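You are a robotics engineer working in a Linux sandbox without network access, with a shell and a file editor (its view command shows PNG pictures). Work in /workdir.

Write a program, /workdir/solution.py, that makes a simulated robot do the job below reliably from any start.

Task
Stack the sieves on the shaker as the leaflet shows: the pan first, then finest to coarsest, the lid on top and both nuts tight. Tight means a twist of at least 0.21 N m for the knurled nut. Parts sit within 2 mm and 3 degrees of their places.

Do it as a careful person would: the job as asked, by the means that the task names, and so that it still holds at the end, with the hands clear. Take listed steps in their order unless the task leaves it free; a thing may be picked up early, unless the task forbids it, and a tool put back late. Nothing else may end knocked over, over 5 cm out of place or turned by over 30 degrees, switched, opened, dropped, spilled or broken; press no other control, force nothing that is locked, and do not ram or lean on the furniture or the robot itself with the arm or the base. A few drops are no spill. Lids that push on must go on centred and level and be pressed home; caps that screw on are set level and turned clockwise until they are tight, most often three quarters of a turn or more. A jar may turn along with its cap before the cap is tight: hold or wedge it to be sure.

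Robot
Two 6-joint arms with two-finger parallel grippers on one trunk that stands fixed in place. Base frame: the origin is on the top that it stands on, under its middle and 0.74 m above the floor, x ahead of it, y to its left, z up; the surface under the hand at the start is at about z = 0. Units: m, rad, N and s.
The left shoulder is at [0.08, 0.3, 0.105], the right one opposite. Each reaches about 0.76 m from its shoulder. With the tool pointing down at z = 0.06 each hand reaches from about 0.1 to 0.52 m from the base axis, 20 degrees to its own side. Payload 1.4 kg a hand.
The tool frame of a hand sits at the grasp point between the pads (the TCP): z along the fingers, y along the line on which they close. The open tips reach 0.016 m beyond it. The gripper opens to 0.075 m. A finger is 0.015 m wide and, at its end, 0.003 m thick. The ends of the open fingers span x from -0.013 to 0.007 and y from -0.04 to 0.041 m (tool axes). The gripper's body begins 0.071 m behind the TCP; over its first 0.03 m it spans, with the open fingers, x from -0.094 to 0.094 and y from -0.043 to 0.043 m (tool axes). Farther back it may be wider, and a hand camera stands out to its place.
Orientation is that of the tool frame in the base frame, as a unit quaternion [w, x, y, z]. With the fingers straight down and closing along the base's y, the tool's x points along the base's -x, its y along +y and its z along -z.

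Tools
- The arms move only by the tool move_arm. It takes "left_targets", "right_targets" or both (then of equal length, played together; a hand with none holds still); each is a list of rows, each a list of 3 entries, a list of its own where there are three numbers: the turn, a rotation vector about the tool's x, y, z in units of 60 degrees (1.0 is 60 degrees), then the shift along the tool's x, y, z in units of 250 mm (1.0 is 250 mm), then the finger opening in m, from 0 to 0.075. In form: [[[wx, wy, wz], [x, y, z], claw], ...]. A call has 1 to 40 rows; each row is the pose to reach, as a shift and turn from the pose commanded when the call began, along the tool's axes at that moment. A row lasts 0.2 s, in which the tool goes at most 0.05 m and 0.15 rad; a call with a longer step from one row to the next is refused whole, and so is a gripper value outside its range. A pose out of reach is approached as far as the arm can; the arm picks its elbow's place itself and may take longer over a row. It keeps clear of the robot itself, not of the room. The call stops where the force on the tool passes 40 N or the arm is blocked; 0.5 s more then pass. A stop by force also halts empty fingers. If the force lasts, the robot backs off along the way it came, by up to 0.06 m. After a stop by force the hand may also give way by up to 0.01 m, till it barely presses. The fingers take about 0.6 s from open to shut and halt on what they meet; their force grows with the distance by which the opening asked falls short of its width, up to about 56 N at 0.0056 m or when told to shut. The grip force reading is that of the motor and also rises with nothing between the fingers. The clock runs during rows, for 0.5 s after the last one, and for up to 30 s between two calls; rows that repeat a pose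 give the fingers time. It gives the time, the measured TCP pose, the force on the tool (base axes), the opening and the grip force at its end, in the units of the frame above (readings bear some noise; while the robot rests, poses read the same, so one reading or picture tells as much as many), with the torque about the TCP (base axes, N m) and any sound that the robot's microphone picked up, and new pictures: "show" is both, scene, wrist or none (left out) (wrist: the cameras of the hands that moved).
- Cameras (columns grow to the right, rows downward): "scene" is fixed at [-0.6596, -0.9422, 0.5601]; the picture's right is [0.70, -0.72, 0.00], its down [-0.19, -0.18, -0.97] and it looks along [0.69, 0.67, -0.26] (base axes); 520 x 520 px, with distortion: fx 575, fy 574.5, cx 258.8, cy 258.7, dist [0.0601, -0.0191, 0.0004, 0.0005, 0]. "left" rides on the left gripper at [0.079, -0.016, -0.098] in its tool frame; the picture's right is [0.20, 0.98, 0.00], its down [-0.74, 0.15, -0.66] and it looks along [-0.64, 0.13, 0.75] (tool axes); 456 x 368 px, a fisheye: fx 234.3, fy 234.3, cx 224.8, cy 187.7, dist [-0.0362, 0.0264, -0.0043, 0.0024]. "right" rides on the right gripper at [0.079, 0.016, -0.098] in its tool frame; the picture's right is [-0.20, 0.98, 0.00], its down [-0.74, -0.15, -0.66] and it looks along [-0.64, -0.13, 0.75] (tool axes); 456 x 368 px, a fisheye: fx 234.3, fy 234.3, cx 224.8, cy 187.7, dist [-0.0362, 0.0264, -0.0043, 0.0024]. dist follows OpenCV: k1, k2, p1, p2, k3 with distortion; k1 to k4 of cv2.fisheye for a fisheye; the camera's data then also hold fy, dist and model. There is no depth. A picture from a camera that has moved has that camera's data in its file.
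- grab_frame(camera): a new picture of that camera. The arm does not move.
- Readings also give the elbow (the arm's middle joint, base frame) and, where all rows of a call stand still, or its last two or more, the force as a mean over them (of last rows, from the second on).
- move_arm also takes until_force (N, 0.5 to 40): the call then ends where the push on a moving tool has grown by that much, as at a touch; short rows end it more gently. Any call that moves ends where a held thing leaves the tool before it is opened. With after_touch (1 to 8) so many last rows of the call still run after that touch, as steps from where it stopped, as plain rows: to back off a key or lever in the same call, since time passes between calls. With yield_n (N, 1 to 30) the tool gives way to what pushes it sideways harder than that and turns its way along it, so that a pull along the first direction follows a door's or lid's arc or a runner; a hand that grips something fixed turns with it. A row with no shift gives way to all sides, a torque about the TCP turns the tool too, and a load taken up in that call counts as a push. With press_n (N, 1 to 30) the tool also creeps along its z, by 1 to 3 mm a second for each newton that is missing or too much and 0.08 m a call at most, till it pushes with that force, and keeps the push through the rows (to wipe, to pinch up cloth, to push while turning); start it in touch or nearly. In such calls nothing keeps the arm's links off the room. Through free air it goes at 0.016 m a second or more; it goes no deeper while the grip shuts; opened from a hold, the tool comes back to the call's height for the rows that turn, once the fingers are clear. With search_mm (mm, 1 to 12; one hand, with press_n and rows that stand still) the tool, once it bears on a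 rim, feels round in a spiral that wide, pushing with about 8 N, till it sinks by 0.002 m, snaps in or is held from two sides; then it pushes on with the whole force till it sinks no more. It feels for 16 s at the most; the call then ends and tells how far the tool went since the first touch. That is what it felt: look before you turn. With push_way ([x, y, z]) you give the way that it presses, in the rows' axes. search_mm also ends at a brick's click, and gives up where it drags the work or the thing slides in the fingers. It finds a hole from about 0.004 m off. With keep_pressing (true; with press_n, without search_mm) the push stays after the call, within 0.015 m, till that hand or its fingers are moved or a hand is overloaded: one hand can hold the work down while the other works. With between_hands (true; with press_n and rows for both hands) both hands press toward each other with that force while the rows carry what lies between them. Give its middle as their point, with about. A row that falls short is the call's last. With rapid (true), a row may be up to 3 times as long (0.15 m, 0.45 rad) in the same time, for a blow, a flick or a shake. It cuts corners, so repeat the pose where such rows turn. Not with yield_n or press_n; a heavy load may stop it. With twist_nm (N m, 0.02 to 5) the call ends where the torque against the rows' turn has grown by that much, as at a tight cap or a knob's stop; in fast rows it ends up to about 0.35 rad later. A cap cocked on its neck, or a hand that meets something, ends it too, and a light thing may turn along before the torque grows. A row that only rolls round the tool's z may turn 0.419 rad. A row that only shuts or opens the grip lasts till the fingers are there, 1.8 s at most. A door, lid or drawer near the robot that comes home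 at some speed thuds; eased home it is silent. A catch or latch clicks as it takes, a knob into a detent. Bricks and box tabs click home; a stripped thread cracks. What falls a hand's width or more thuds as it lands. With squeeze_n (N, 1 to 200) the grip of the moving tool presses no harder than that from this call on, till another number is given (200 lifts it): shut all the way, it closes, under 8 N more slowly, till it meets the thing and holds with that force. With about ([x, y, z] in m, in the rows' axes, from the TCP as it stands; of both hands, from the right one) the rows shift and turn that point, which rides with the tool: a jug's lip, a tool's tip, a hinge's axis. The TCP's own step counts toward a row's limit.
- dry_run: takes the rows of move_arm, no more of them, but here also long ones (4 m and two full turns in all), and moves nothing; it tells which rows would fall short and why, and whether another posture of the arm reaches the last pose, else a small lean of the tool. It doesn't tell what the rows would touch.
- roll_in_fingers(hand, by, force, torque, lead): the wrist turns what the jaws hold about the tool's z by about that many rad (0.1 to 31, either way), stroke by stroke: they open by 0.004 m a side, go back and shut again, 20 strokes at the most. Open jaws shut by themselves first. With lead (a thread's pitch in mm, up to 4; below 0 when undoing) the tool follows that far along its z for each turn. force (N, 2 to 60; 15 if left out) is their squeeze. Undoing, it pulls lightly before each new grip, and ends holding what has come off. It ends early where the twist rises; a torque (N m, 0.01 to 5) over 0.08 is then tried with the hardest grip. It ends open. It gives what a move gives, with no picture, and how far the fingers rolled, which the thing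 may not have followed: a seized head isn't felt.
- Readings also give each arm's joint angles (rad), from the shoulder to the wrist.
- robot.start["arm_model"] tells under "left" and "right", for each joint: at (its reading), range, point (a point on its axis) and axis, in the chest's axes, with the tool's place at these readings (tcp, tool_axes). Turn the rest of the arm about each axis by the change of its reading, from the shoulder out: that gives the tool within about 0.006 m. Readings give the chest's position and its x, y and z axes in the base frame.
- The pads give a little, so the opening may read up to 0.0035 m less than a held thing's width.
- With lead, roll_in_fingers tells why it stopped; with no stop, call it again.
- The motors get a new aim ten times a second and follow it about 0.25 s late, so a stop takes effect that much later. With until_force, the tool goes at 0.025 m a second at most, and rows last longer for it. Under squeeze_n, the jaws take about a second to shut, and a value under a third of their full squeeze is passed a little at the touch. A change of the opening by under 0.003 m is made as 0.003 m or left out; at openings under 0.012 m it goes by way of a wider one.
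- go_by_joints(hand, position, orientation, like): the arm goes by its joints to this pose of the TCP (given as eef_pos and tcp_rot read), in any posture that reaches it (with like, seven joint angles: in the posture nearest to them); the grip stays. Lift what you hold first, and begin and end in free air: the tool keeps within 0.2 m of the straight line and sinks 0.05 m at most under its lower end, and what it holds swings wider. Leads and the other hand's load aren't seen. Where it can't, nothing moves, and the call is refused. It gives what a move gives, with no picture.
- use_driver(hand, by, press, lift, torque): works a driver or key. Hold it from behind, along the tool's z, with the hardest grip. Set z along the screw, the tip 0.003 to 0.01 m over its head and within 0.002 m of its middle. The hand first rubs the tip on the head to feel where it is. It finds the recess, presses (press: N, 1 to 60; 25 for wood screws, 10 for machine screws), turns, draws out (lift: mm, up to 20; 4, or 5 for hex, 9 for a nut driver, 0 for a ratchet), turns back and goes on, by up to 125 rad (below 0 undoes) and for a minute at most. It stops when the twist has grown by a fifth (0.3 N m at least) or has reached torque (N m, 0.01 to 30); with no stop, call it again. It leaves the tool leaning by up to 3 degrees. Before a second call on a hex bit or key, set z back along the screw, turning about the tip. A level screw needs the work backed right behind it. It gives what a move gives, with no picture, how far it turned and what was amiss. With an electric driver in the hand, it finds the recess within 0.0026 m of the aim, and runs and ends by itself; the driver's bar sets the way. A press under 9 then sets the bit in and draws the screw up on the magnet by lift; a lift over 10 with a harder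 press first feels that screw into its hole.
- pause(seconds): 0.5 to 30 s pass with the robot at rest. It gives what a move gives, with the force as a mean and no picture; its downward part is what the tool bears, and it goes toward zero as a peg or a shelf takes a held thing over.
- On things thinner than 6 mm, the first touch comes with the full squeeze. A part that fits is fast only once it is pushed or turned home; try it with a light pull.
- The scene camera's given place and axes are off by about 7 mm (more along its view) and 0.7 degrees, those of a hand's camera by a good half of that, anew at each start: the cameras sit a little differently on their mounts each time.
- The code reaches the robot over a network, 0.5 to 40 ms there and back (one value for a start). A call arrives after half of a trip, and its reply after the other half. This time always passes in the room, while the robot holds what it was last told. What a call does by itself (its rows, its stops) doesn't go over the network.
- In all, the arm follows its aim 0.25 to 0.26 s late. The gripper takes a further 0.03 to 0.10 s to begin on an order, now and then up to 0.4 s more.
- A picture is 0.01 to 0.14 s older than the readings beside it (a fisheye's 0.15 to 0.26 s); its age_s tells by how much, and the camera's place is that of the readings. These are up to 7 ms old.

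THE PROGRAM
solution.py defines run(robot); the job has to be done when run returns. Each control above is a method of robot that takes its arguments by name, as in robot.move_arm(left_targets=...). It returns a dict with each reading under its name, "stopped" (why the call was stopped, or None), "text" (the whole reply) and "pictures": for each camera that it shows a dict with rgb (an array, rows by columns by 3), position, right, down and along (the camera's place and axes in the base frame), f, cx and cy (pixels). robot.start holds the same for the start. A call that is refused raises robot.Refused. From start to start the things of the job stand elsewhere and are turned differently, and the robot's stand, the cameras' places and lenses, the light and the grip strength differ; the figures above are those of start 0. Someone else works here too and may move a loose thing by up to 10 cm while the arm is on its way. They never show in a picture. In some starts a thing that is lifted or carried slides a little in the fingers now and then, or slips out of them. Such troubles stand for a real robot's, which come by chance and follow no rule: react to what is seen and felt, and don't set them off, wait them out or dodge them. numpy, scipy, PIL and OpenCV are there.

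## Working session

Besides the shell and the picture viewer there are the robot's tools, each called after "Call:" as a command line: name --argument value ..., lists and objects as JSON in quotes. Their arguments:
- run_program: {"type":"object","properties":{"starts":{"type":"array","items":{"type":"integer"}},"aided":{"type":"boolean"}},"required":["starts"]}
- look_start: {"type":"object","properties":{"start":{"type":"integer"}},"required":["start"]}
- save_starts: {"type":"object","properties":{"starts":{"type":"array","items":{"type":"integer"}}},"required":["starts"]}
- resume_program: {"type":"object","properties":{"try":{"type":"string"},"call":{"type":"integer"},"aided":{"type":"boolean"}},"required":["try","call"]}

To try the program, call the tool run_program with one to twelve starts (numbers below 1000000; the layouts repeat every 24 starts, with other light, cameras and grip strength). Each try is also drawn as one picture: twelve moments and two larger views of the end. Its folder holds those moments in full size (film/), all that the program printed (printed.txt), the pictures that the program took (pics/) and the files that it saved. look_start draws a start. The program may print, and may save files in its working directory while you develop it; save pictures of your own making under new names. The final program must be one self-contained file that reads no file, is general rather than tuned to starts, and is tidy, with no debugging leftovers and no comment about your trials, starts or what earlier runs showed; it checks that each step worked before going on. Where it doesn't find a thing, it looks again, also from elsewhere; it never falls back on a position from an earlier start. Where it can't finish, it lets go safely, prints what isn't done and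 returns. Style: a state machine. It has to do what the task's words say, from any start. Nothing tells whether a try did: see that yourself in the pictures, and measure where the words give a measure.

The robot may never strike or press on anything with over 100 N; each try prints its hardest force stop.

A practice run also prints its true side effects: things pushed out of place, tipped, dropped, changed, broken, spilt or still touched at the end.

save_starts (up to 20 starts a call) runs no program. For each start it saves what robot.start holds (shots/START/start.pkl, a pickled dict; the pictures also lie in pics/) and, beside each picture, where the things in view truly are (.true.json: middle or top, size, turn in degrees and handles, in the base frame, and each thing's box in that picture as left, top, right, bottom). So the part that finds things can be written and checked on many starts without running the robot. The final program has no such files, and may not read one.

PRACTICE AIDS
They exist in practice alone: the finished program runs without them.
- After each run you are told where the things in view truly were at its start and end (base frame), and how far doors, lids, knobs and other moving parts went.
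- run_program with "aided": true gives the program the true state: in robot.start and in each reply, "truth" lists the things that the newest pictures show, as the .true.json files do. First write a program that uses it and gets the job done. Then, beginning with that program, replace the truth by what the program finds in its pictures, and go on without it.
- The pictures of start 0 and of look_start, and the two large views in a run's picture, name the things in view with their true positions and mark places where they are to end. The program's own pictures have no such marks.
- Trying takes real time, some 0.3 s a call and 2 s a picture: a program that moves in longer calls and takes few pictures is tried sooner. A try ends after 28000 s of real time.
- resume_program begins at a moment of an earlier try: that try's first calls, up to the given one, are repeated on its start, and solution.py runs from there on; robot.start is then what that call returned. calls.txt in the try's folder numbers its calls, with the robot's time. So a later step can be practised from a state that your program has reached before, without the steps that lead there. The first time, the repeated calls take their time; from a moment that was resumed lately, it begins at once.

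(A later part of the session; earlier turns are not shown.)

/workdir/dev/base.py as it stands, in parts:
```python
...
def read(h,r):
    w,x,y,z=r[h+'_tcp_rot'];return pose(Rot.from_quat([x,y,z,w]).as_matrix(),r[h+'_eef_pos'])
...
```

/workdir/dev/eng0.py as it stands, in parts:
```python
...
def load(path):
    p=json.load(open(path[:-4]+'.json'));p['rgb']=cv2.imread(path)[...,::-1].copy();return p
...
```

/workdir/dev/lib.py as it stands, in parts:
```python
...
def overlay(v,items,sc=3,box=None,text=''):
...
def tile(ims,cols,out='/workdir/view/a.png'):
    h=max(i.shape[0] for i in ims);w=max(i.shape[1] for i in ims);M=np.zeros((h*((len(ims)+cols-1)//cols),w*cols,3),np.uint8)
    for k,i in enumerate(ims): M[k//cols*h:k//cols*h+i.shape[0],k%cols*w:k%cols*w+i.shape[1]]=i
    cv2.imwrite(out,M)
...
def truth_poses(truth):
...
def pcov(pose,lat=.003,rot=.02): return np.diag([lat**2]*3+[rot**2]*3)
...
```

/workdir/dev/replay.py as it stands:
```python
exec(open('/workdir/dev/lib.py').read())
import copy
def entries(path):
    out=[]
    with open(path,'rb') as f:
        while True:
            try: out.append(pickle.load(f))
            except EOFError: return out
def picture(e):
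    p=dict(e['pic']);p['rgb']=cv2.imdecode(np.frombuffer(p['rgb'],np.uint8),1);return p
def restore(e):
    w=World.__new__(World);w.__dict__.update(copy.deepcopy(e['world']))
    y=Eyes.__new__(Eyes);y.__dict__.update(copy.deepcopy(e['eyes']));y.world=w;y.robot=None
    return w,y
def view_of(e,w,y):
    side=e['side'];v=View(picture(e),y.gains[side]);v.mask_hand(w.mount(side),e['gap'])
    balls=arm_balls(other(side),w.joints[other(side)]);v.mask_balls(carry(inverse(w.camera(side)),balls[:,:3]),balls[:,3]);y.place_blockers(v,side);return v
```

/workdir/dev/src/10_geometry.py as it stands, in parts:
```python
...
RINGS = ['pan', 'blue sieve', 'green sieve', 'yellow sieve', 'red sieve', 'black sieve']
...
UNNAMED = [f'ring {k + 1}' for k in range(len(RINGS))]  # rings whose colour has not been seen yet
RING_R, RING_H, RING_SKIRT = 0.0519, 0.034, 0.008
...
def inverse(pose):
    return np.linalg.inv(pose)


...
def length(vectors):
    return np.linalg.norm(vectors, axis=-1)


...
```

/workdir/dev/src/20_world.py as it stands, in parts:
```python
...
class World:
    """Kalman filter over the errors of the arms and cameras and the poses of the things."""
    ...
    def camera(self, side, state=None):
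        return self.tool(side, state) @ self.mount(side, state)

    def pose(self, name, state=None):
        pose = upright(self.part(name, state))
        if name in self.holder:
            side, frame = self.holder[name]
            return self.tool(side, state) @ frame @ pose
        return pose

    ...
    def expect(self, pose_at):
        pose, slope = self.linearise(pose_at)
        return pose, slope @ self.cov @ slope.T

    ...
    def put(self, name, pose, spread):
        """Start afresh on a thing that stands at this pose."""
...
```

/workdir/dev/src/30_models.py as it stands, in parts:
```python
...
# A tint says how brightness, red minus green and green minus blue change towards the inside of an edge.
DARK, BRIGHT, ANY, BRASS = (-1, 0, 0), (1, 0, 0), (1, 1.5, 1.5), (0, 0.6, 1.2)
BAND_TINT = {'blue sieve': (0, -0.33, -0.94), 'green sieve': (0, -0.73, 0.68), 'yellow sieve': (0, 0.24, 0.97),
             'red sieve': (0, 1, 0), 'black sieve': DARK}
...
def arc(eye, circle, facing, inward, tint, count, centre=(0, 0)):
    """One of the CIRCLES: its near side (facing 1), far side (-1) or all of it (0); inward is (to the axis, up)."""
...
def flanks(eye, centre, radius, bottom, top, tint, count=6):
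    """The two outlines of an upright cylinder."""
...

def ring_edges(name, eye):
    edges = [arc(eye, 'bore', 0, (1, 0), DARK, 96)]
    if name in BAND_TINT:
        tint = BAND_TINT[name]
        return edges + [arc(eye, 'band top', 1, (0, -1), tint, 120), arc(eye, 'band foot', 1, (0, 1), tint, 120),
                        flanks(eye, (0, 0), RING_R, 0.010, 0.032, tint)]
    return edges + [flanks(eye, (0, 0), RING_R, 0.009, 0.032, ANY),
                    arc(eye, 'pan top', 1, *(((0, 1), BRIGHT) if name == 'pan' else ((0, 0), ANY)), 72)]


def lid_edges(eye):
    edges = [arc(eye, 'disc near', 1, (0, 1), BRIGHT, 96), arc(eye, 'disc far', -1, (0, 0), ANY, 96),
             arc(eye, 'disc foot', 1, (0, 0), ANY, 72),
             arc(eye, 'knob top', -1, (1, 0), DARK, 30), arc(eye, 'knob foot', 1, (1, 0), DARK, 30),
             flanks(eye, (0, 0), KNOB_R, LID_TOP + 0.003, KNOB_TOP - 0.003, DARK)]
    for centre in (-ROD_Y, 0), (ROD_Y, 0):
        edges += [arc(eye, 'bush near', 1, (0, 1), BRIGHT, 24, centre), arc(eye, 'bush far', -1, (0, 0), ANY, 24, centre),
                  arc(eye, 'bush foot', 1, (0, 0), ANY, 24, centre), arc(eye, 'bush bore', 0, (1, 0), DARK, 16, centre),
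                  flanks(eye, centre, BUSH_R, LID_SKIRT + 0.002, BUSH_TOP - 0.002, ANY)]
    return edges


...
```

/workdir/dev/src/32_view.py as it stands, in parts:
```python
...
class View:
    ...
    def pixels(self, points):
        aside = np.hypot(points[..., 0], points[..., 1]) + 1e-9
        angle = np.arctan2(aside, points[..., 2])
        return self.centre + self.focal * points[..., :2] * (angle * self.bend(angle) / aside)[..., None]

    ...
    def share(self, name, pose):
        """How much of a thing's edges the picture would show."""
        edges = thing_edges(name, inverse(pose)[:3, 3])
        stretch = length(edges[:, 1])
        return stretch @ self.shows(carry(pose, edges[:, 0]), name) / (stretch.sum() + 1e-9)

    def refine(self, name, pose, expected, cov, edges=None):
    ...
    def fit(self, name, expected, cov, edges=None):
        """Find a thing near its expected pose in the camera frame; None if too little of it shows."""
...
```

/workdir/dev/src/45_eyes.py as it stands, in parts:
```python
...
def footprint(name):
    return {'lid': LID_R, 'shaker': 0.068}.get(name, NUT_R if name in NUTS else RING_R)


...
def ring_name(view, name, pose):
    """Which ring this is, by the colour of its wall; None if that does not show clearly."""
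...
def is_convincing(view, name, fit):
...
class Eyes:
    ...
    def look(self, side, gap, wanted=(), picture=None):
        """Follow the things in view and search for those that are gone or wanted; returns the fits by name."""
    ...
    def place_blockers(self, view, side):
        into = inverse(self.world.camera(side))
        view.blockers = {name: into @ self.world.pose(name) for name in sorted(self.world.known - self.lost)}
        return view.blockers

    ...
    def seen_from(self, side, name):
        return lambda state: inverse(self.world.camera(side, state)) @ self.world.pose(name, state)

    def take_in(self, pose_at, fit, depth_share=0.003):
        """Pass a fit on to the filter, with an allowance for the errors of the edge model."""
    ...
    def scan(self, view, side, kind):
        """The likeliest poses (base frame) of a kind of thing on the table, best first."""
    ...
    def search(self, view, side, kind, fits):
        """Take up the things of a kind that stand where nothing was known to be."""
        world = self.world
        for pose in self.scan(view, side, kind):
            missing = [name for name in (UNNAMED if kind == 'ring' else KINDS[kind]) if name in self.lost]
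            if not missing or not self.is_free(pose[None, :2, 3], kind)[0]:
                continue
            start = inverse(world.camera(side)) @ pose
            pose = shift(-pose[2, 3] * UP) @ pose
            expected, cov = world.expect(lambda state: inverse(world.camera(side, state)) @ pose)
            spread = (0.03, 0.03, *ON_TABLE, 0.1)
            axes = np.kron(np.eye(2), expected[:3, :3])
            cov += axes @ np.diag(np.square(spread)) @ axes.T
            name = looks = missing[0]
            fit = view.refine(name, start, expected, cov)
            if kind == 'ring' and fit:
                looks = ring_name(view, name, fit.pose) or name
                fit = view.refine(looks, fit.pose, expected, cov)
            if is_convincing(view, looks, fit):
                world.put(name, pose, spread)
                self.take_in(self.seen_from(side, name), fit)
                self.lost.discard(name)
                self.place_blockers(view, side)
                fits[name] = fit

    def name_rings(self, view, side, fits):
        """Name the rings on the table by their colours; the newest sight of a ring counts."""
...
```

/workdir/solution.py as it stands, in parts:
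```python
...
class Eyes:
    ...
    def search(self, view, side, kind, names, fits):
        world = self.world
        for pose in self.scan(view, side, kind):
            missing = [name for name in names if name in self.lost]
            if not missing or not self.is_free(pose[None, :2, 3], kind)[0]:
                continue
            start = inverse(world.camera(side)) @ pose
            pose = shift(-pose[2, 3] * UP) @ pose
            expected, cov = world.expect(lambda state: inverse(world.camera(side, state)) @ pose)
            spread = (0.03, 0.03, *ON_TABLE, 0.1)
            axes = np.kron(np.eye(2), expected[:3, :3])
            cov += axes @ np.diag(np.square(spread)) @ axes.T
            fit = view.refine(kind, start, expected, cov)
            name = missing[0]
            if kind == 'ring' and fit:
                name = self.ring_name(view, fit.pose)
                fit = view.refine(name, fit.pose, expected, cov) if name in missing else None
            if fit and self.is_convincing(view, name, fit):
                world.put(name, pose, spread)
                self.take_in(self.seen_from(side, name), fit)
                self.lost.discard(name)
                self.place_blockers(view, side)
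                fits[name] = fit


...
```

View /workdir/view/a.png

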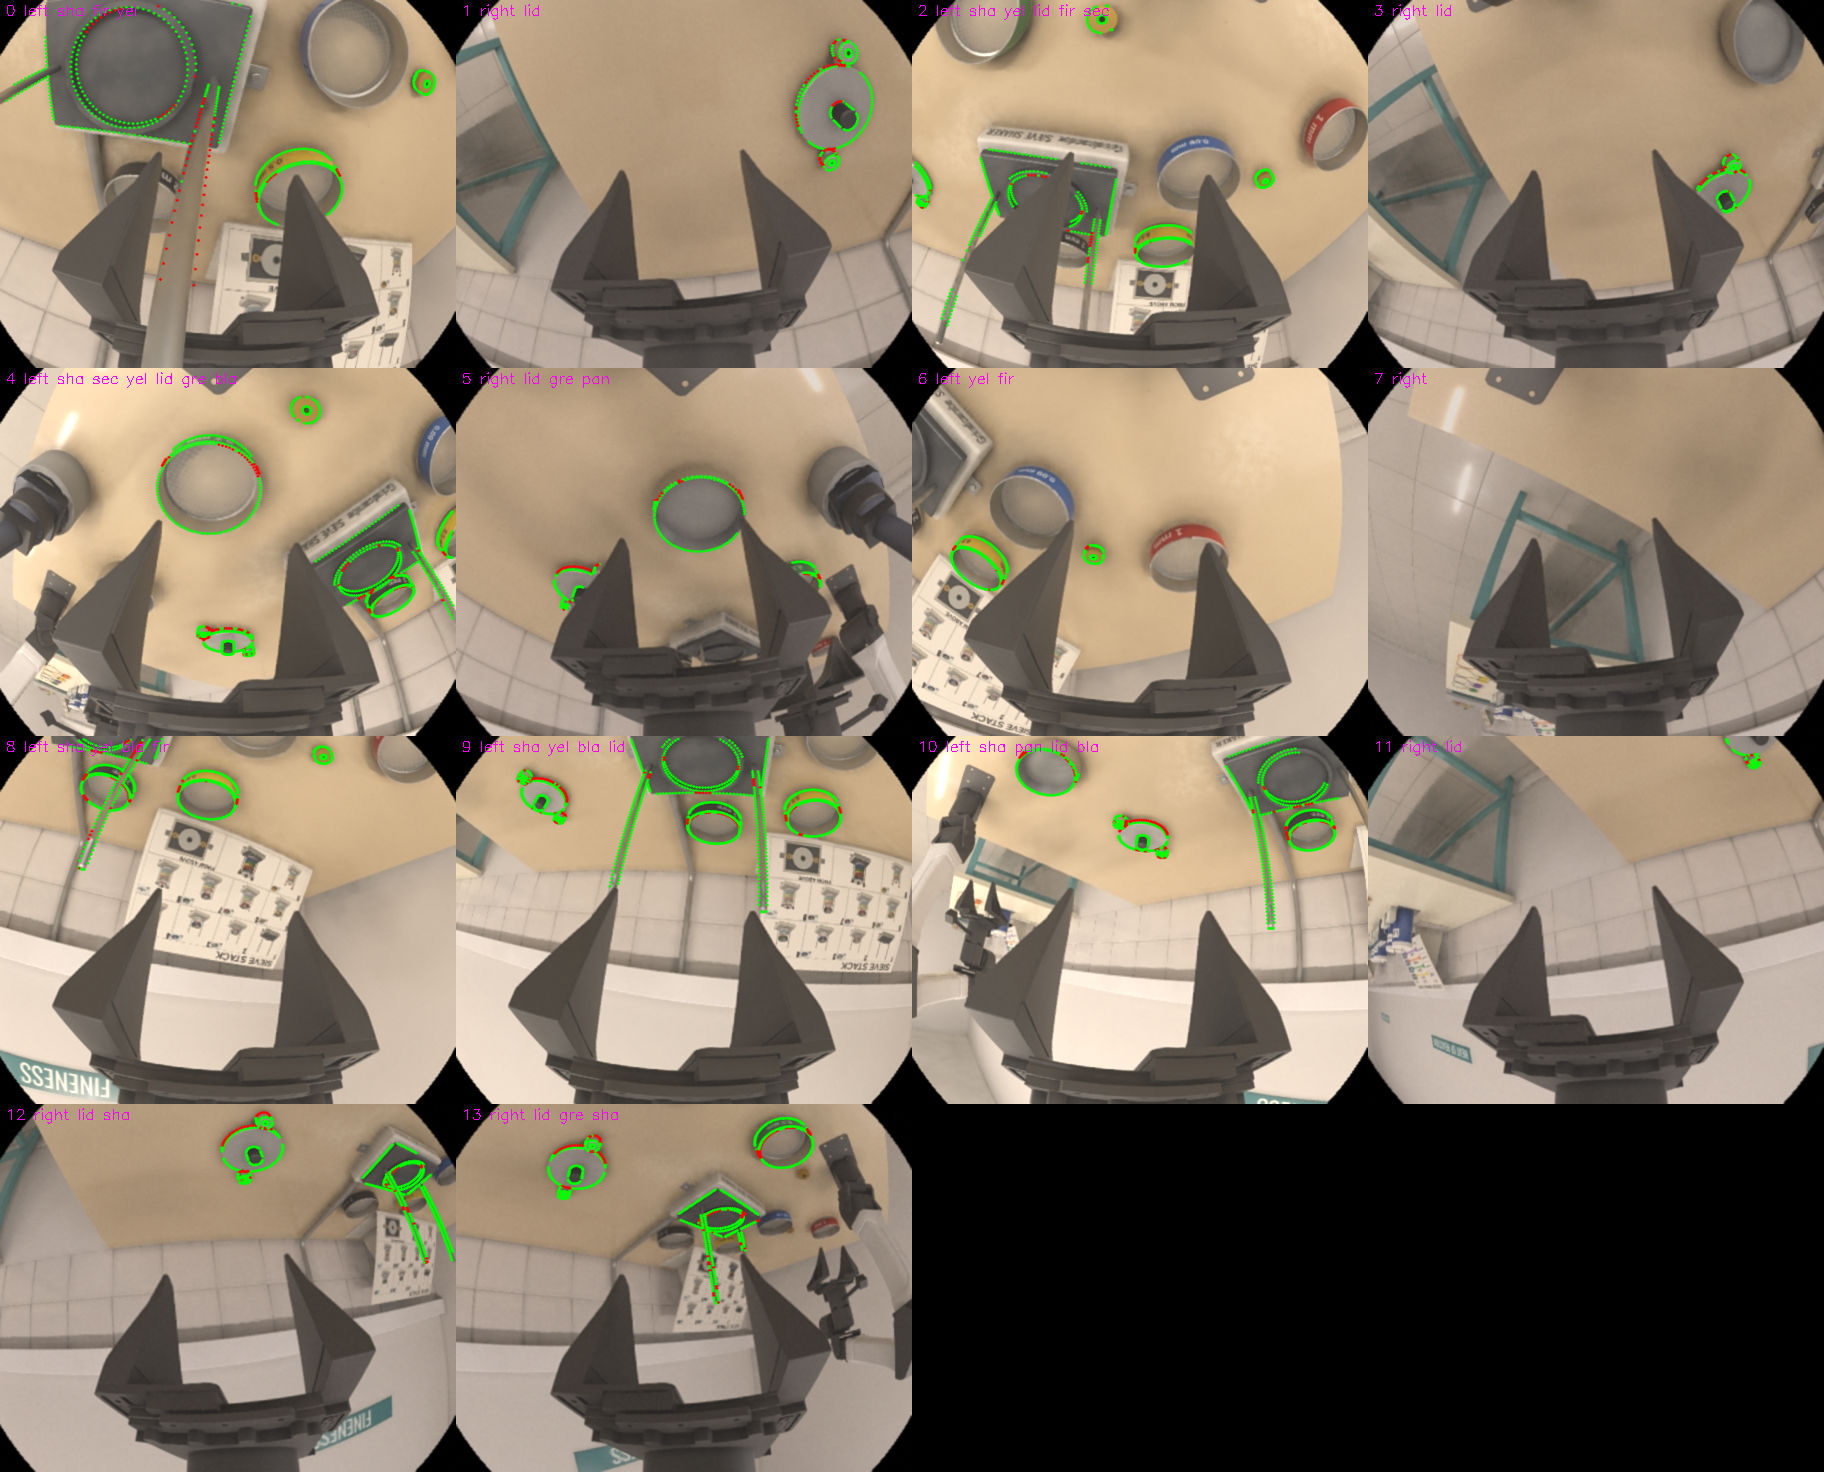

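```bash
cd /workdir && cat > dev/t31.py <<'EOF'
exec(open('/workdir/dev/replay.py').read())
# collect (view, true ring pose) cases, to test the ring search alone
cases=[]
for d in sorted(glob.glob('/workdir/runs/018_*')):
    E=entries(d+'/log.pkl');T={}
    for e in E: T.update(truth_poses(e['truth']))
    for k,e in enumerate(E):
        w,y=restore(e);y.look(e['side'],e['gap'],[],picture(e));v=view_of(e,w,y);side=e['side']
        into=inverse(w.camera(side));v.blockers.update({n:into@P for n,P in T.items()});got={}
        for n in RINGS:
            if n not in T: continue
            ex,cov=w.expect(lambda s:inverse(w.camera(side,s))@T[n]);cov+=pcov(ex,.005,.005)
            if v.share(n,ex)<.5 or length(ex[:3,3])>.5: continue
            f=v.fit(n,ex,cov);got[n]=(f.pose,f.score) if f else (ex,0)
        if got: cases.append((d,k,got))
pickle.dump(cases,open('/workdir/dev/ringcases.pkl','wb'))
EOF
python dev/t31.py
cat > dev/t32.py <<'EOF'
exec(open('/workdir/dev/replay.py').read())
cases=pickle.load(open('/workdir/dev/ringcases.pkl','rb'));cache={};tot=dict(n=0,scan=0,found=0,named=0,false=0);ims=[]
part=int(sys.argv[1]) if len(sys.argv)>1 else None
for d,k,got in cases[part::2] if part is not None else cases:
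    E=cache.setdefault(d,None) or entries(d+'/log.pkl');cache={d:E};e=E[k];side=e['side']
    w0,y=restore(e);w=World(w0.joints)
    for key in w0.slot:
        w.mean[w.slot[key]]=w0.mean[w0.slot[key]]
        for k2 in w0.slot: w.cov[w.slot[key],w.slot[k2]]=w0.cov[w0.slot[key],w0.slot[k2]]
    w.known=w0.known-set(RINGS);y.world=w;y.lost|=set(RINGS+UNNAMED)
    y.look(side,e['gap'],['shaker'],picture(e));v=view_of(e,w,y);cam=w.camera(side)
    peaks=y.scan(v,side,'ring');fits={};y.search(v,side,'ring',fits);y.name_rings(v,side,fits)
    for n,(P,sc) in got.items():
        tot['n']+=1;dist=[length((inverse(cam)@p)[:3,3]-P[:3,3]) for p in peaks]+[1];near=min(dist)<.025;f=[m for m,f in fits.items() if length(f.pose[:3,3]-P[:3,3])<.03]
        tot['scan']+=near;tot['found']+=bool(f);tot['named']+=n in f
        if not f:
            s=''
            if near:
                g=v.refine('ring',inverse(cam)@peaks[np.argmin(dist)],P,pcov(P,.03,.02));s=f'{g.score:.2f} off {1000*length(g.pose[:3,3]-P[:3,3]):.0f}' if g else 'none'
            print(d[-7:],k,n,f'true {sc:.2f} dist {length(P[:3,3]):.2f} peak {np.argmin(dist)} at {1000*min(dist):.0f}',s)
            c=v.pixels(P[:3,3]).astype(int);x0,y0=np.clip(c-75,0,[456-150,368-150]);ims.append(overlay(v,[('ring',P,None)],2,(x0,y0,x0+150,y0+150),f'{d[-2:]} {k} {n[:5]}'))
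    T={}
    for x in E: T.update(truth_poses(x['truth']))
    for m in fits:
        if min(length(w.pose(m)[:2,3]-P[:2,3]) for n,P in T.items() if n in RINGS and (n==m or m in UNNAMED))>.035: tot['false']+=1;print('FALSE',d[-7:],k,m,w.pose(m)[:3,3],fits[m].score)
print(tot)
if ims: tile(ims[:24],6,f'/workdir/view/{"ab"[part or 0]}.png')
EOF
export OMP_NUM_THREADS=1 OPENBLAS_NUM_THREADS=1; (python dev/t32.py 0 > /tmp/a.txt &  python dev/t32.py 1 > /tmp/b.txt; wait); cat /tmp/a.txt /tmp/b.txt
```

```text
_start0 0 black sieve true 0.78 dist 0.25 peak 0 at 18 0.37 off 19
_start0 2 red sieve true 0.78 dist 0.29 peak 1 at 13 0.35 off 10
_start0 4 blue sieve true 0.77 dist 0.29 peak 0 at 10 0.39 off 9
_start0 6 red sieve true 0.81 dist 0.28 peak 0 at 12 0.32 off 8
_start1 4 green sieve true 0.69 dist 0.28 peak 2 at 13 0.36 off 15
_start1 4 black sieve true 0.80 dist 0.38 peak 1 at 28 
_start1 6 black sieve true 0.77 dist 0.35 peak 0 at 30 
start12 2 green sieve true 0.73 dist 0.40 peak 2 at 31 
start12 2 red sieve true 0.68 dist 0.41 peak 4 at 42 
start12 2 black sieve true 0.79 dist 0.36 peak 3 at 22 0.54 off 17
start12 6 red sieve true 0.74 dist 0.35 peak 1 at 26 
start12 6 black sieve true 0.78 dist 0.35 peak 3 at 24 0.51 off 17
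start15 0 black sieve true 0.81 dist 0.31 peak 1 at 21 0.40 off 14
start16 2 blue sieve true 0.66 dist 0.31 peak 1 at 22 0.37 off 20
start16 2 red sieve true 0.74 dist 0.27 peak 0 at 12 0.26 off 9
start16 4 blue sieve true 0.74 dist 0.29 peak 1 at 13 0.39 off 15
start16 4 red sieve true 0.75 dist 0.31 peak 0 at 17 0.33 off 14
start16 6 red sieve true 0.71 dist 0.28 peak 1 at 17 0.24 off 17
start16 10 black sieve true 0.68 dist 0.49 peak 1 at 33 
start17 0 blue sieve true 0.78 dist 0.32 peak 1 at 22 0.40 off 16
start17 0 red sieve true 0.77 dist 0.29 peak 2 at 21 0.36 off 18
_start2 2 black sieve true 0.74 dist 0.38 peak 2 at 26 
_start2 4 blue sieve true 0.86 dist 0.30 peak 0 at 17 0.38 off 15
_start2 4 black sieve true 0.79 dist 0.43 peak 1 at 36 
_start2 6 black sieve true 0.83 dist 0.39 peak 1 at 30 
_start2 9 black sieve true 0.81 dist 0.42 peak 0 at 20 0.54 off 16
_start3 0 black sieve true 0.84 dist 0.31 peak 1 at 21 0.40 off 12
_start3 3 green sieve true 0.65 dist 0.44 peak 0 at 41 
_start3 5 green sieve true 0.60 dist 0.41 peak 3 at 12 0.57 off 2
_start3 8 black sieve true 0.80 dist 0.42 peak 1 at 19 0.57 off 14
_start3 13 green sieve true 0.65 dist 0.43 peak 0 at 18 0.47 off 13
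_start4 2 blue sieve true 0.83 dist 0.31 peak 0 at 20 0.40 off 14
_start4 2 red sieve true 0.77 dist 0.37 peak 2 at 31 
_start4 6 blue sieve true 0.87 dist 0.30 peak 2 at 19 0.41 off 16
_start4 6 red sieve true 0.72 dist 0.32 peak 1 at 24 0.39 off 29
_start4 9 black sieve true 0.74 dist 0.48 peak 1 at 29 
_start4 13 green sieve true 0.67 dist 0.46 peak 0 at 24 0.65 off 28
_start5 3 green sieve true 0.60 dist 0.32 peak 1 at 24 0.34 off 26
_start5 5 pan true 0.76 dist 0.32 peak 1 at 23 0.40 off 26
_start5 5 green sieve true 0.66 dist 0.30 peak 0 at 13 0.41 off 17
_start5 10 black sieve true 0.72 dist 0.47 peak 1 at 26 
_start6 2 red sieve true 0.75 dist 0.29 peak 0 at 28 
_start6 2 black sieve true 0.77 dist 0.45 peak 2 at 34 
_start6 4 red sieve true 0.78 dist 0.29 peak 0 at 22 0.34 off 16
_start6 8 black sieve true 0.76 dist 0.46 peak 1 at 21 0.58 off 17
_start8 0 black sieve true 0.82 dist 0.26 peak 0 at 20 0.32 off 16
_start8 3 green sieve true 0.71 dist 0.30 peak 1 at 17 0.36 off 15
_start8 5 green sieve true 0.75 dist 0.28 peak 1 at 13 0.36 off 11
_start8 10 green sieve true 0.69 dist 0.45 peak 1 at 24 0.63 off 28
{'n': 114, 'scan': np.int64(98), 'found': 65, 'named': 59, 'false': 0}
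_start0 3 pan true 0.67 dist 0.37 peak 1 at 11 0.68 off 5
_start0 3 green sieve true 0.81 dist 0.29 peak 0 at 14 0.35 off 11
_start0 5 green sieve true 0.83 dist 0.32 peak 0 at 22 0.56 off 21
_start0 7 green sieve true 0.79 dist 0.31 peak 1 at 22 0.39 off 22
_start0 9 black sieve true 0.76 dist 0.42 peak 1 at 16 0.53 off 12
_start1 3 pan true 0.61 dist 0.30 peak 0 at 5 0.65 off 1
start12 1 pan true 0.32 dist 0.20 peak 0 at 16 0.46 off 19
start12 3 pan true 0.62 dist 0.33 peak 1 at 26 
start12 3 green sieve true 0.63 dist 0.42 peak 0 at 42 
start12 5 green sieve true 0.58 dist 0.40 peak 1 at 31 
start12 7 pan true 0.65 dist 0.34 peak 0 at 22 0.42 off 25
start16 3 green sieve true 0.67 dist 0.27 peak 2 at 12 0.29 off 18
start16 5 pan true 0.84 dist 0.31 peak 1 at 22 0.33 off 22
start16 5 green sieve true 0.75 dist 0.26 peak 0 at 5 0.51 off 6
start16 9 black sieve true 0.65 dist 0.47 peak 1 at 31 
_start2 0 black sieve true 0.85 dist 0.24 peak 0 at 15 0.48 off 12
_start2 5 green sieve true 0.68 dist 0.29 peak 1 at 12 0.38 off 12
_start3 2 green sieve true 0.72 dist 0.41 peak 1 at 35 
_start3 2 red sieve true 0.72 dist 0.39 peak 2 at 40 
_start3 6 blue sieve true 0.85 dist 0.27 peak 0 at 8 0.30 off 8
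_start3 6 red sieve true 0.71 dist 0.34 peak 1 at 27 
_start3 9 black sieve true 0.80 dist 0.46 peak 0 at 25 
_start3 12 green sieve true 0.56 dist 0.44 peak 0 at 2 0.61 off 9
_start4 0 blue sieve true 0.77 dist 0.25 peak 1 at 12 0.27 off 12
_start4 0 black sieve true 0.56 dist 0.32 peak 2 at 33 
_start4 3 pan true 0.75 dist 0.31 peak 0 at 23 0.33 off 27
_start4 8 black sieve true 0.73 dist 0.49 peak 1 at 31 
_start5 0 black sieve true 0.82 dist 0.27 peak 0 at 28 
_start5 2 blue sieve true 0.67 dist 0.28 peak 1 at 13 0.32 off 18
_start5 4 blue sieve true 0.75 dist 0.27 peak 0 at 10 0.35 off 8
_start5 4 red sieve true 0.78 dist 0.34 peak 1 at 22 0.37 off 23
_start5 9 black sieve true 0.71 dist 0.44 peak 0 at 21 0.52 off 11
_start5 13 blue sieve true 0.71 dist 0.46 peak 0 at 20 0.57 off 25
_start6 3 green sieve true 0.72 dist 0.27 peak 1 at 12 0.33 off 12
_start6 9 black sieve true 0.74 dist 0.46 peak 1 at 23 0.59 off 15
_start8 2 blue sieve true 0.84 dist 0.28 peak 0 at 12 0.33 off 10
_start8 2 black sieve true 0.74 dist 0.39 peak 2 at 26 
_start8 4 blue sieve true 0.86 dist 0.32 peak 0 at 19 0.36 off 16
_start8 6 blue sieve true 0.85 dist 0.30 peak 0 at 19 0.33 off 17
_start8 6 black sieve true 0.82 dist 0.41 peak 1 at 31 
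_start8 9 black sieve true 0.82 dist 0.42 peak 0 at 22 0.42 off 23
{'n': 91, 'scan': np.int64(77), 'found': 50, 'named': 43, 'false': 0}
```

View /workdir/view/a.png

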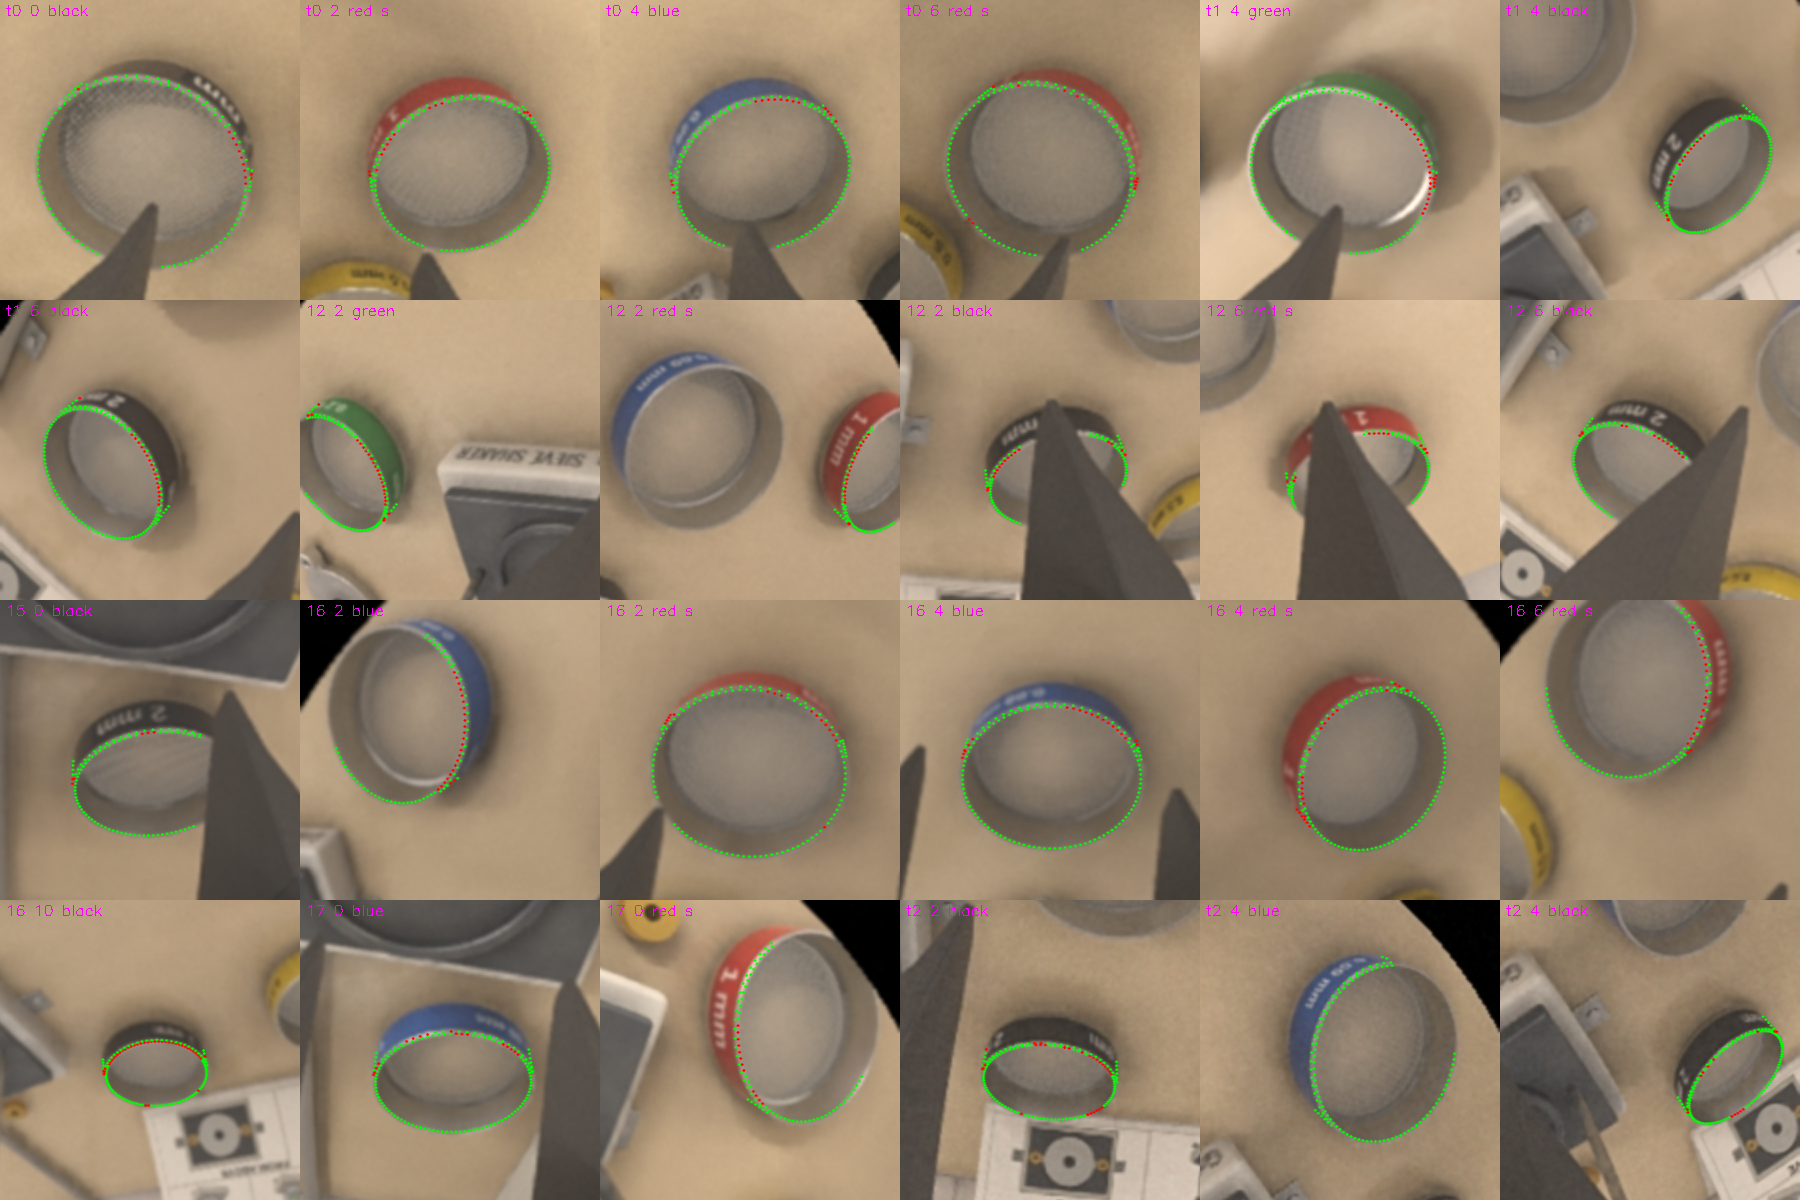

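```bash
cd /workdir && python - <<'EOF'
p='dev/src/30_models.py';s=open(p).read()
old=s[s.index("def ring_edges"):s.index("def lid_edges")]
new='''def ring_edges(name, eye):
    if name in BAND_TINT:
        tint = BAND_TINT[name]
        return [arc(eye, 'bore', 0, (1, 0), DARK, 96), flanks(eye, (0, 0), RING_R, 0.010, 0.032, tint),
                arc(eye, 'band top', 1, (0, -1), tint, 120), arc(eye, 'band foot', 1, (0, 1), tint, 120)]
    sides = flanks(eye, (0, 0), RING_R, 0.009, 0.032, ANY)
    if name == 'pan':
        return [arc(eye, 'bore', 0, (1, 0), DARK, 96), sides, arc(eye, 'pan top', 1, (0, 1), BRIGHT, 72)]
    return [arc(eye, 'bore', -1, (1, 0), DARK, 96), sides,
            arc(eye, 'band top', 1, (0, 0), ANY, 96), arc(eye, 'band foot', 1, (0, 0), ANY, 96)]


'''
s=s.replace(old,new);open(p,'w').write(s)
EOF
export OMP_NUM_THREADS=1 OPENBLAS_NUM_THREADS=1; (python dev/t32.py 0 > /tmp/a.txt &  python dev/t32.py 1 > /tmp/b.txt; wait); cat /tmp/a.txt /tmp/b.txt
```

```text
_start0 0 black sieve true 0.78 dist 0.25 peak 1 at 7 0.45 off 9
_start0 6 red sieve true 0.81 dist 0.28 peak 1 at 5 0.48 off 7
_start3 5 pan true 0.71 dist 0.26 peak 0 at 9 0.59 off 5
_start3 5 green sieve true 0.60 dist 0.41 peak 1 at 2 0.79 off 2
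_start3 10 pan true 0.63 dist 0.45 peak 1 at 4 0.75 off 1
_start5 3 green sieve true 0.60 dist 0.32 peak 2 at 3 0.94 off 1
_start6 2 black sieve true 0.77 dist 0.45 peak 1 at 14 0.91 off 1
_start6 4 yellow sieve true 0.70 dist 0.42 peak 1 at 22 0.86 off 1
_start6 4 black sieve true 0.76 dist 0.44 peak 2 at 16 0.92 off 8
_start8 0 black sieve true 0.82 dist 0.26 peak 1 at 17 0.41 off 12
{'n': 114, 'scan': np.int64(114), 'found': 104, 'named': 96, 'false': 0}
_start0 3 pan true 0.67 dist 0.37 peak 1 at 7 0.70 off 23
_start1 3 pan true 0.61 dist 0.30 peak 0 at 4 0.56 off 2
start12 1 pan true 0.32 dist 0.20 peak 0 at 43 
start12 3 pan true 0.62 dist 0.33 peak 0 at 6 0.60 off 3
start12 5 green sieve true 0.58 dist 0.40 peak 0 at 3 0.77 off 4
start12 7 pan true 0.65 dist 0.34 peak 0 at 21 0.27 off 31
start16 3 green sieve true 0.67 dist 0.27 peak 2 at 12 0.26 off 11
start16 5 pan true 0.84 dist 0.31 peak 1 at 12 0.33 off 16
_start2 0 black sieve true 0.85 dist 0.24 peak 1 at 7 0.90 off 0
_start3 6 blue sieve true 0.85 dist 0.27 peak 0 at 5 0.51 off 6
_start3 12 green sieve true 0.56 dist 0.44 peak 0 at 2 0.76 off 1
_start4 0 black sieve true 0.56 dist 0.32 peak 2 at 4 0.84 off 0
_start4 3 pan true 0.75 dist 0.31 peak 0 at 10 0.31 off 7
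_start5 0 yellow sieve true 0.68 dist 0.39 peak 1 at 11 0.80 off 0
_start5 0 red sieve true 0.32 dist 0.20 peak 3 at 26 
_start8 2 blue sieve true 0.84 dist 0.28 peak 1 at 6 0.48 off 9
{'n': 91, 'scan': np.int64(89), 'found': 75, 'named': 69, 'false': 0}
```

```bash
cd /workdir && python - <<'EOF'
p='dev/src/30_models.py';s=open(p).read()
old=s[s.index("def ring_edges"):s.index("def lid_edges")]
new='''def ring_edges(name, eye):
    """From afar the near side of the thin rim is one edge only, and all pale rings look alike."""
    close = length(eye) < 0.23
    bore = arc(eye, 'bore', 0 if close else -1, (1, 0), DARK, 96)
    if name in BAND_TINT:
        tint = BAND_TINT[name]
        return [bore, flanks(eye, (0, 0), RING_R, 0.010, 0.032, tint),
                arc(eye, 'band top', 1, (0, -1), tint, 120), arc(eye, 'band foot', 1, (0, 1), tint, 120)]
    sides = flanks(eye, (0, 0), RING_R, 0.009, 0.032, ANY)
    if name == 'pan' and close:
        return [bore, sides, arc(eye, 'pan top', 1, (0, 1), BRIGHT, 72)]
    return [bore, sides, arc(eye, 'band top', 1, (0, 0), ANY, 96), arc(eye, 'band foot', 1, (0, 0), ANY, 96)]


'''
s=s.replace(old,new);open(p,'w').write(s)
p='dev/src/45_eyes.py';s=open(p).read()
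old=s[s.index("            name = looks = missing[0]"):s.index("            if is_convincing(view, looks, fit):")]
new='''            name = looks = missing[0]
            fit = view.fit(name, start, np.diag([(0.1 * footprint(kind)) ** 2] * 3 + [0.015 ** 2] * 3))
            if fit is None or fit.score < 0.45:
                continue
            if kind == 'ring':
                looks = ring_name(view, name, fit.pose) or name
            fit = view.refine(looks, fit.pose, expected, cov)
'''
s=s.replace(old,new);open(p,'w').write(s)
EOF
export OMP_NUM_THREADS=1 OPENBLAS_NUM_THREADS=1; time (python dev/t32.py 0 > /tmp/a.txt &  python dev/t32.py 1 > /tmp/b.txt; wait); cat /tmp/a.txt /tmp/b.txt;  (python dev/t30.py 'runs/018_start1*' > /tmp/a.txt &  python dev/t30.py 'runs/018_start[02-9]' > /tmp/b.txt; wait); cat /tmp/a.txt /tmp/b.txt
```

```text
_start0 0 black sieve true 0.78 dist 0.25 peak 1 at 7 0.45 off 9
_start3 5 pan true 0.71 dist 0.26 peak 0 at 9 0.59 off 5
_start5 3 pan true 0.72 dist 0.27 peak 0 at 4 0.60 off 1
{'n': 114, 'scan': np.int64(114), 'found': 111, 'named': 105, 'false': 0}
_start1 3 pan true 0.61 dist 0.30 peak 0 at 4 0.56 off 2
_start1 5 pan true 0.65 dist 0.30 peak 0 at 3 0.60 off 1
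start12 1 pan true 0.32 dist 0.20 peak 0 at 43 
start12 3 pan true 0.62 dist 0.33 peak 0 at 6 0.60 off 3
start12 5 pan true 0.65 dist 0.37 peak 1 at 4 0.61 off 3
start12 7 pan true 0.65 dist 0.34 peak 0 at 21 0.27 off 31
start16 3 pan true 0.74 dist 0.27 peak 0 at 3 0.54 off 5
_start4 0 black sieve true 0.56 dist 0.32 peak 2 at 5 0.89 off 0
_start4 5 pan true 0.71 dist 0.29 peak 0 at 4 0.60 off 1
_start6 1 green sieve true 0.72 dist 0.34 peak 1 at 25 0.94 off 1
{'n': 91, 'scan': np.int64(89), 'found': 81, 'named': 73, 'false': 0}
_start1  bla:7 blu:4 gre:5 lid:10 pan:13 red:4 sec:9 yel:7 MISSING {'first nut'} ["13:lost {'first nut'}"] 19s
start12  bla:4 blu:4 fir:5 gre:7 lid:7 pan:9 red:4 sec:6 yel:4 MISSING set() [] 14s
start15  bla:12 lid:23 yel:14 MISSING {'green sieve', 'second nut', 'pan', 'first nut', 'red sieve', 'blue sieve'} [] 5s
start16  bla:1 blu:1 fir:1 gre:1 lid:1 pan:1 red:1 sec:1 yel:1 MISSING set() [] 12s
start17  blu:5 fir:6 lid:12 red:6 yel:7 MISSING {'pan', 'green sieve', 'second nut', 'black sieve'} [] 4s
_start0  bla:10 blu:9 fir:9 gre:9 lid:8 pan:8 red:10 sec:9 yel:11 MISSING set() [] 24s
_start2  bla:2 blu:3 fir:2 gre:3 lid:2 pan:2 red:3 sec:2 yel:3 MISSING set() [] 19s
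_start3  bla:12 blu:10 fir:9 gre:8 lid:8 pan:7 red:13 sec:7 yel:13 MISSING set() [] 13s
_start4  bla:8 blu:8 fir:8 gre:8 lid:7 pan:8 red:8 sec:8 yel:8 MISSING set() [] 12s
_start5  bla:6 blu:6 fir:8 gre:3 lid:3 pan:2 red:7 sec:2 yel:5 MISSING set() [] 14s
_start6  bla:8 blu:3 fir:6 gre:3 lid:8 pan:7 red:9 sec:6 yel:10 MISSING set() [] 18s
_start8  bla:6 blu:5 fir:4 gre:1 lid:4 pan:1 red:6 yel:6 MISSING {'second nut'} [] 15s
real	1m46.851s
user	3m25.792s
sys	0m1.087s
```

```bash
cd /workdir && python dev/t30.py runs/018_start1 v | cut -c1-220; cp view/a.png view/c.png; python dev/t30.py runs/018_start8 v | cut -c1-220
```

```text
0 left shaker:0.84/1 ring 2:0.75/2 yellow:0.83/0 
1 right lid:0.64/1 
2 left shaker:0.85/2 yellow:0.84/1 lid:0.75/0 ring 3:0.62/6 black :0.88/0 red si:0.83/0 
3 right first :0.72/1 
4 left shaker:0.89/4 black :0.89/2 first :0.59/3 blue s:0.90/4 green :0.80/0 
5 right green :0.82/2 shaker:0.75/4 lid:0.59/1 first :0.57/1 
6 left red si:0.79/2 blue s:0.66/6 black :0.85/2 yellow:0.80/1 
7 right  
8 left black :0.81/0 yellow:0.81/2 
9 left shaker:0.82/1 black :0.76/1 yellow:0.83/1 lid:0.71/1 first :0.81/0 
10 left shaker:0.82/3 lid:0.68/1 first :0.65/0 second:0.79/0 pan:0.72/0 
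11 right lid:0.65/0 
12 right shaker:0.80/1 lid:0.59/0 
13 right pan:0.60/4 green :0.55/15 shaker:0.77/24 lid:0.52/14 blue s:0.75/1 {'first nut'}
_start1  bla:7 blu:4 gre:5 lid:10 pan:13 red:4 sec:9 yel:7 MISSING {'first nut'} ["13:lost {'first nut'}"] 27s
0 left yellow:0.84/1 black :0.86/1 
1 right lid:0.72/1 
2 left black :0.88/1 yellow:0.67/0 lid:0.75/1 shaker:0.90/1 first :0.75/0 red si:0.84/0 blue s:0.84/1 
3 right shaker:0.84/2 pan:0.67/0 green :0.79/0 
4 left blue s:0.87/4 shaker:0.91/1 black :0.88/0 green :0.74/1 first :0.75/0 
5 right pan:0.74/1 green :0.80/2 shaker:0.76/1 lid:0.72/5 
6 left red si:0.80/1 blue s:0.87/2 yellow:0.84/0 black :0.91/0 
7 right pan:0.76/2 
8 left black :0.90/1 yellow:0.87/2 
9 left shaker:0.89/0 black :0.90/1 yellow:0.88/0 lid:0.68/1 
10 left shaker:0.88/2 black :0.90/1 green :0.78/1 pan:0.65/0 lid:0.74/0 
11 right lid:0.67/1 
12 right shaker:0.86/1 lid:0.67/1 
13 right shaker:0.81/5 lid:0.63/1 blue s:0.87/1 first :0.59/1 
_start8  bla:6 blu:5 fir:4 gre:1 lid:4 pan:1 red:6 yel:6 MISSING {'second nut'} [] 21s
```

View /workdir/view/b.png

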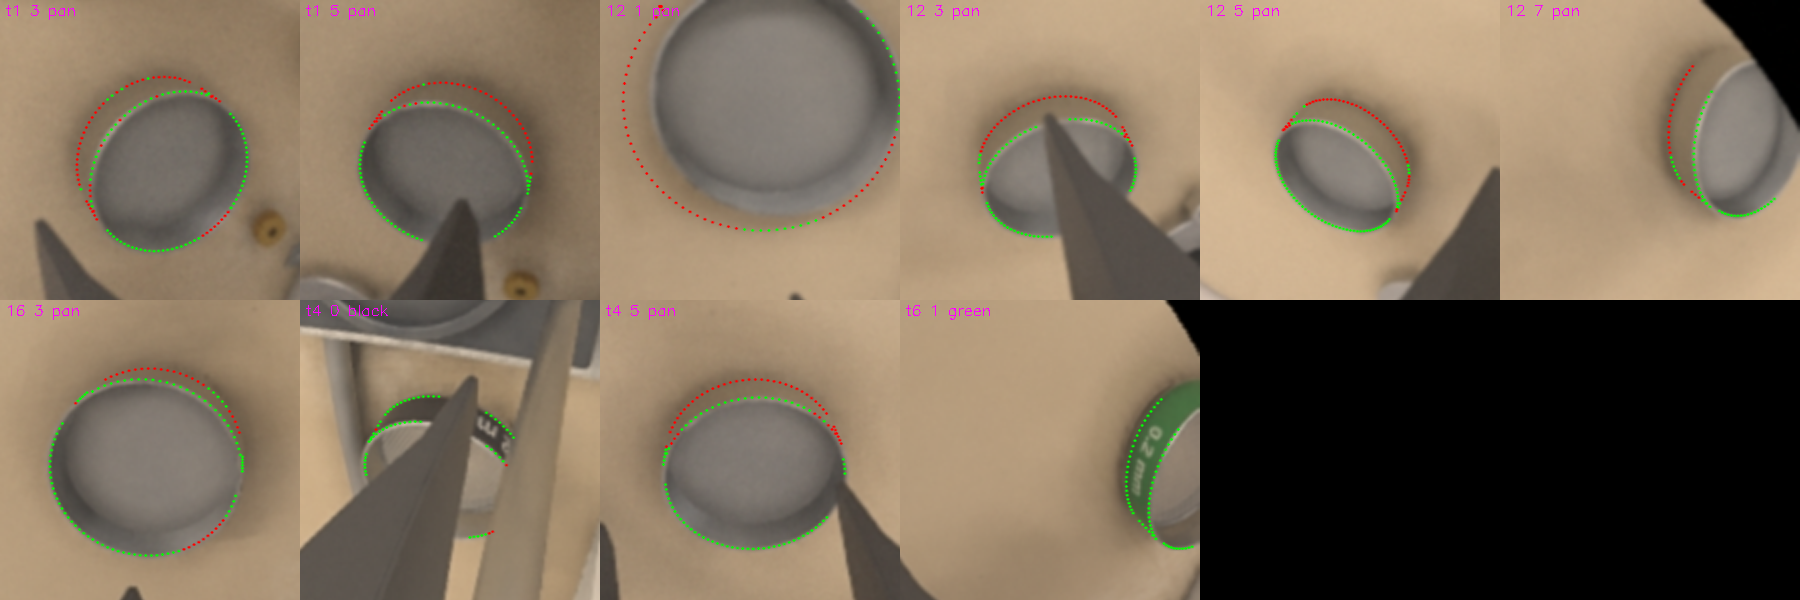

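```bash
cd /workdir && python - <<'EOF'
p='dev/src/30_models.py';s=open(p).read()
old=s[s.index("def ring_edges"):s.index("def lid_edges")]
new='''def ring_edges(name, eye):
    """From afar the near side of the thin rim is one edge only. The pan's wall mirrors the table."""
    close = length(eye) < 0.23
    if name == 'pan' and not close:
        return [arc(eye, 'bore', 0, (1, 0), GREYER, 96)]
    bore = arc(eye, 'bore', 0 if close else -1, (1, 0), DARK, 96)
    if name in BAND_TINT:
        tint = BAND_TINT[name]
        return [bore, flanks(eye, (0, 0), RING_R, 0.010, 0.032, tint),
                arc(eye, 'band top', 1, (0, -1), tint, 120), arc(eye, 'band foot', 1, (0, 1), tint, 120)]
    sides = flanks(eye, (0, 0), RING_R, 0.009, 0.032, ANY)
    if name == 'pan':
        return [bore, sides, arc(eye, 'pan top', 1, (0, 1), BRIGHT, 72)]
    return [bore, sides, arc(eye, 'band top', 1, (0, 0), ANY, 96), arc(eye, 'band foot', 1, (0, 0), ANY, 96)]


'''
s=s.replace(old,new)
s=s.replace("DARK, BRIGHT, ANY, BRASS = (-1, 0, 0), (1, 0, 0), (1, 1.5, 1.5), (0, 0.6, 1.2)","DARK, BRIGHT, ANY, BRASS, GREYER = (-1, 0, 0), (1, 0, 0), (1, 1.5, 1.5), (0, 0.6, 1.2), (-0.3, -1.2, -1.6)")
open(p,'w').write(s)
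p='dev/src/45_eyes.py';s=open(p).read()
old=s[s.index("            name = looks = missing[0]"):s.index("                world.put(name, pose, spread)")]
new='''            name = missing[0]
            for looks in [name] + ['pan'] * (kind == 'ring' and 'pan' not in fits):
                fit = view.fit(looks, start, np.diag([(0.12 * footprint(kind)) ** 2] * 3 + [0.015 ** 2] * 3))
                fit = fit and view.refine(looks, fit.pose, expected, cov)
                if is_convincing(view, looks, fit):
                    break
            else:
                continue
'''
s=s.replace(old,new)
s=s.replace('''                world.put(name, pose, spread)
                self.take_in(self.seen_from(side, name), fit)
                self.lost.discard(name)
                self.place_blockers(view, side)
                fits[name] = fit
''','''            world.put(name, pose, spread)
            self.take_in(self.seen_from(side, name), fit)
            self.lost.discard(name)
            self.place_blockers(view, side)
            fits[name] = fit
''')
open(p,'w').write(s)
EOF
export OMP_NUM_THREADS=1 OPENBLAS_NUM_THREADS=1; time (python dev/t32.py 0 > /tmp/a.txt &  python dev/t32.py 1 > /tmp/b.txt; wait); cat /tmp/a.txt /tmp/b.txt; tail -5 runs/018_start1/calls.txt | cut -c1-400
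```

```text
_start0 0 black sieve true 0.78 dist 0.25 peak 1 at 7 0.45 off 9
FALSE _start5 1 pan [ 0.4983 -0.2869 -0.    ] 0.629205185668826
{'n': 114, 'scan': np.int64(114), 'found': 113, 'named': 107, 'false': 1}
start12 1 pan true 0.32 dist 0.20 peak 0 at 43 
start12 7 pan true 0.65 dist 0.34 peak 0 at 21 0.27 off 31
_start4 0 black sieve true 0.56 dist 0.32 peak 2 at 5 0.89 off 0
_start6 1 green sieve true 0.72 dist 0.34 peak 1 at 25 0.94 off 1
{'n': 91, 'scan': np.int64(89), 'found': 87, 'named': 79, 'false': 0}
24 56.2 s move_arm
25 56.2 s grab_frame
26 59.4 s move_arm
27 59.4 s grab_frame
28 66.2 s move_arm
real	2m12.663s
user	4m1.678s
sys	0m0.826s
```

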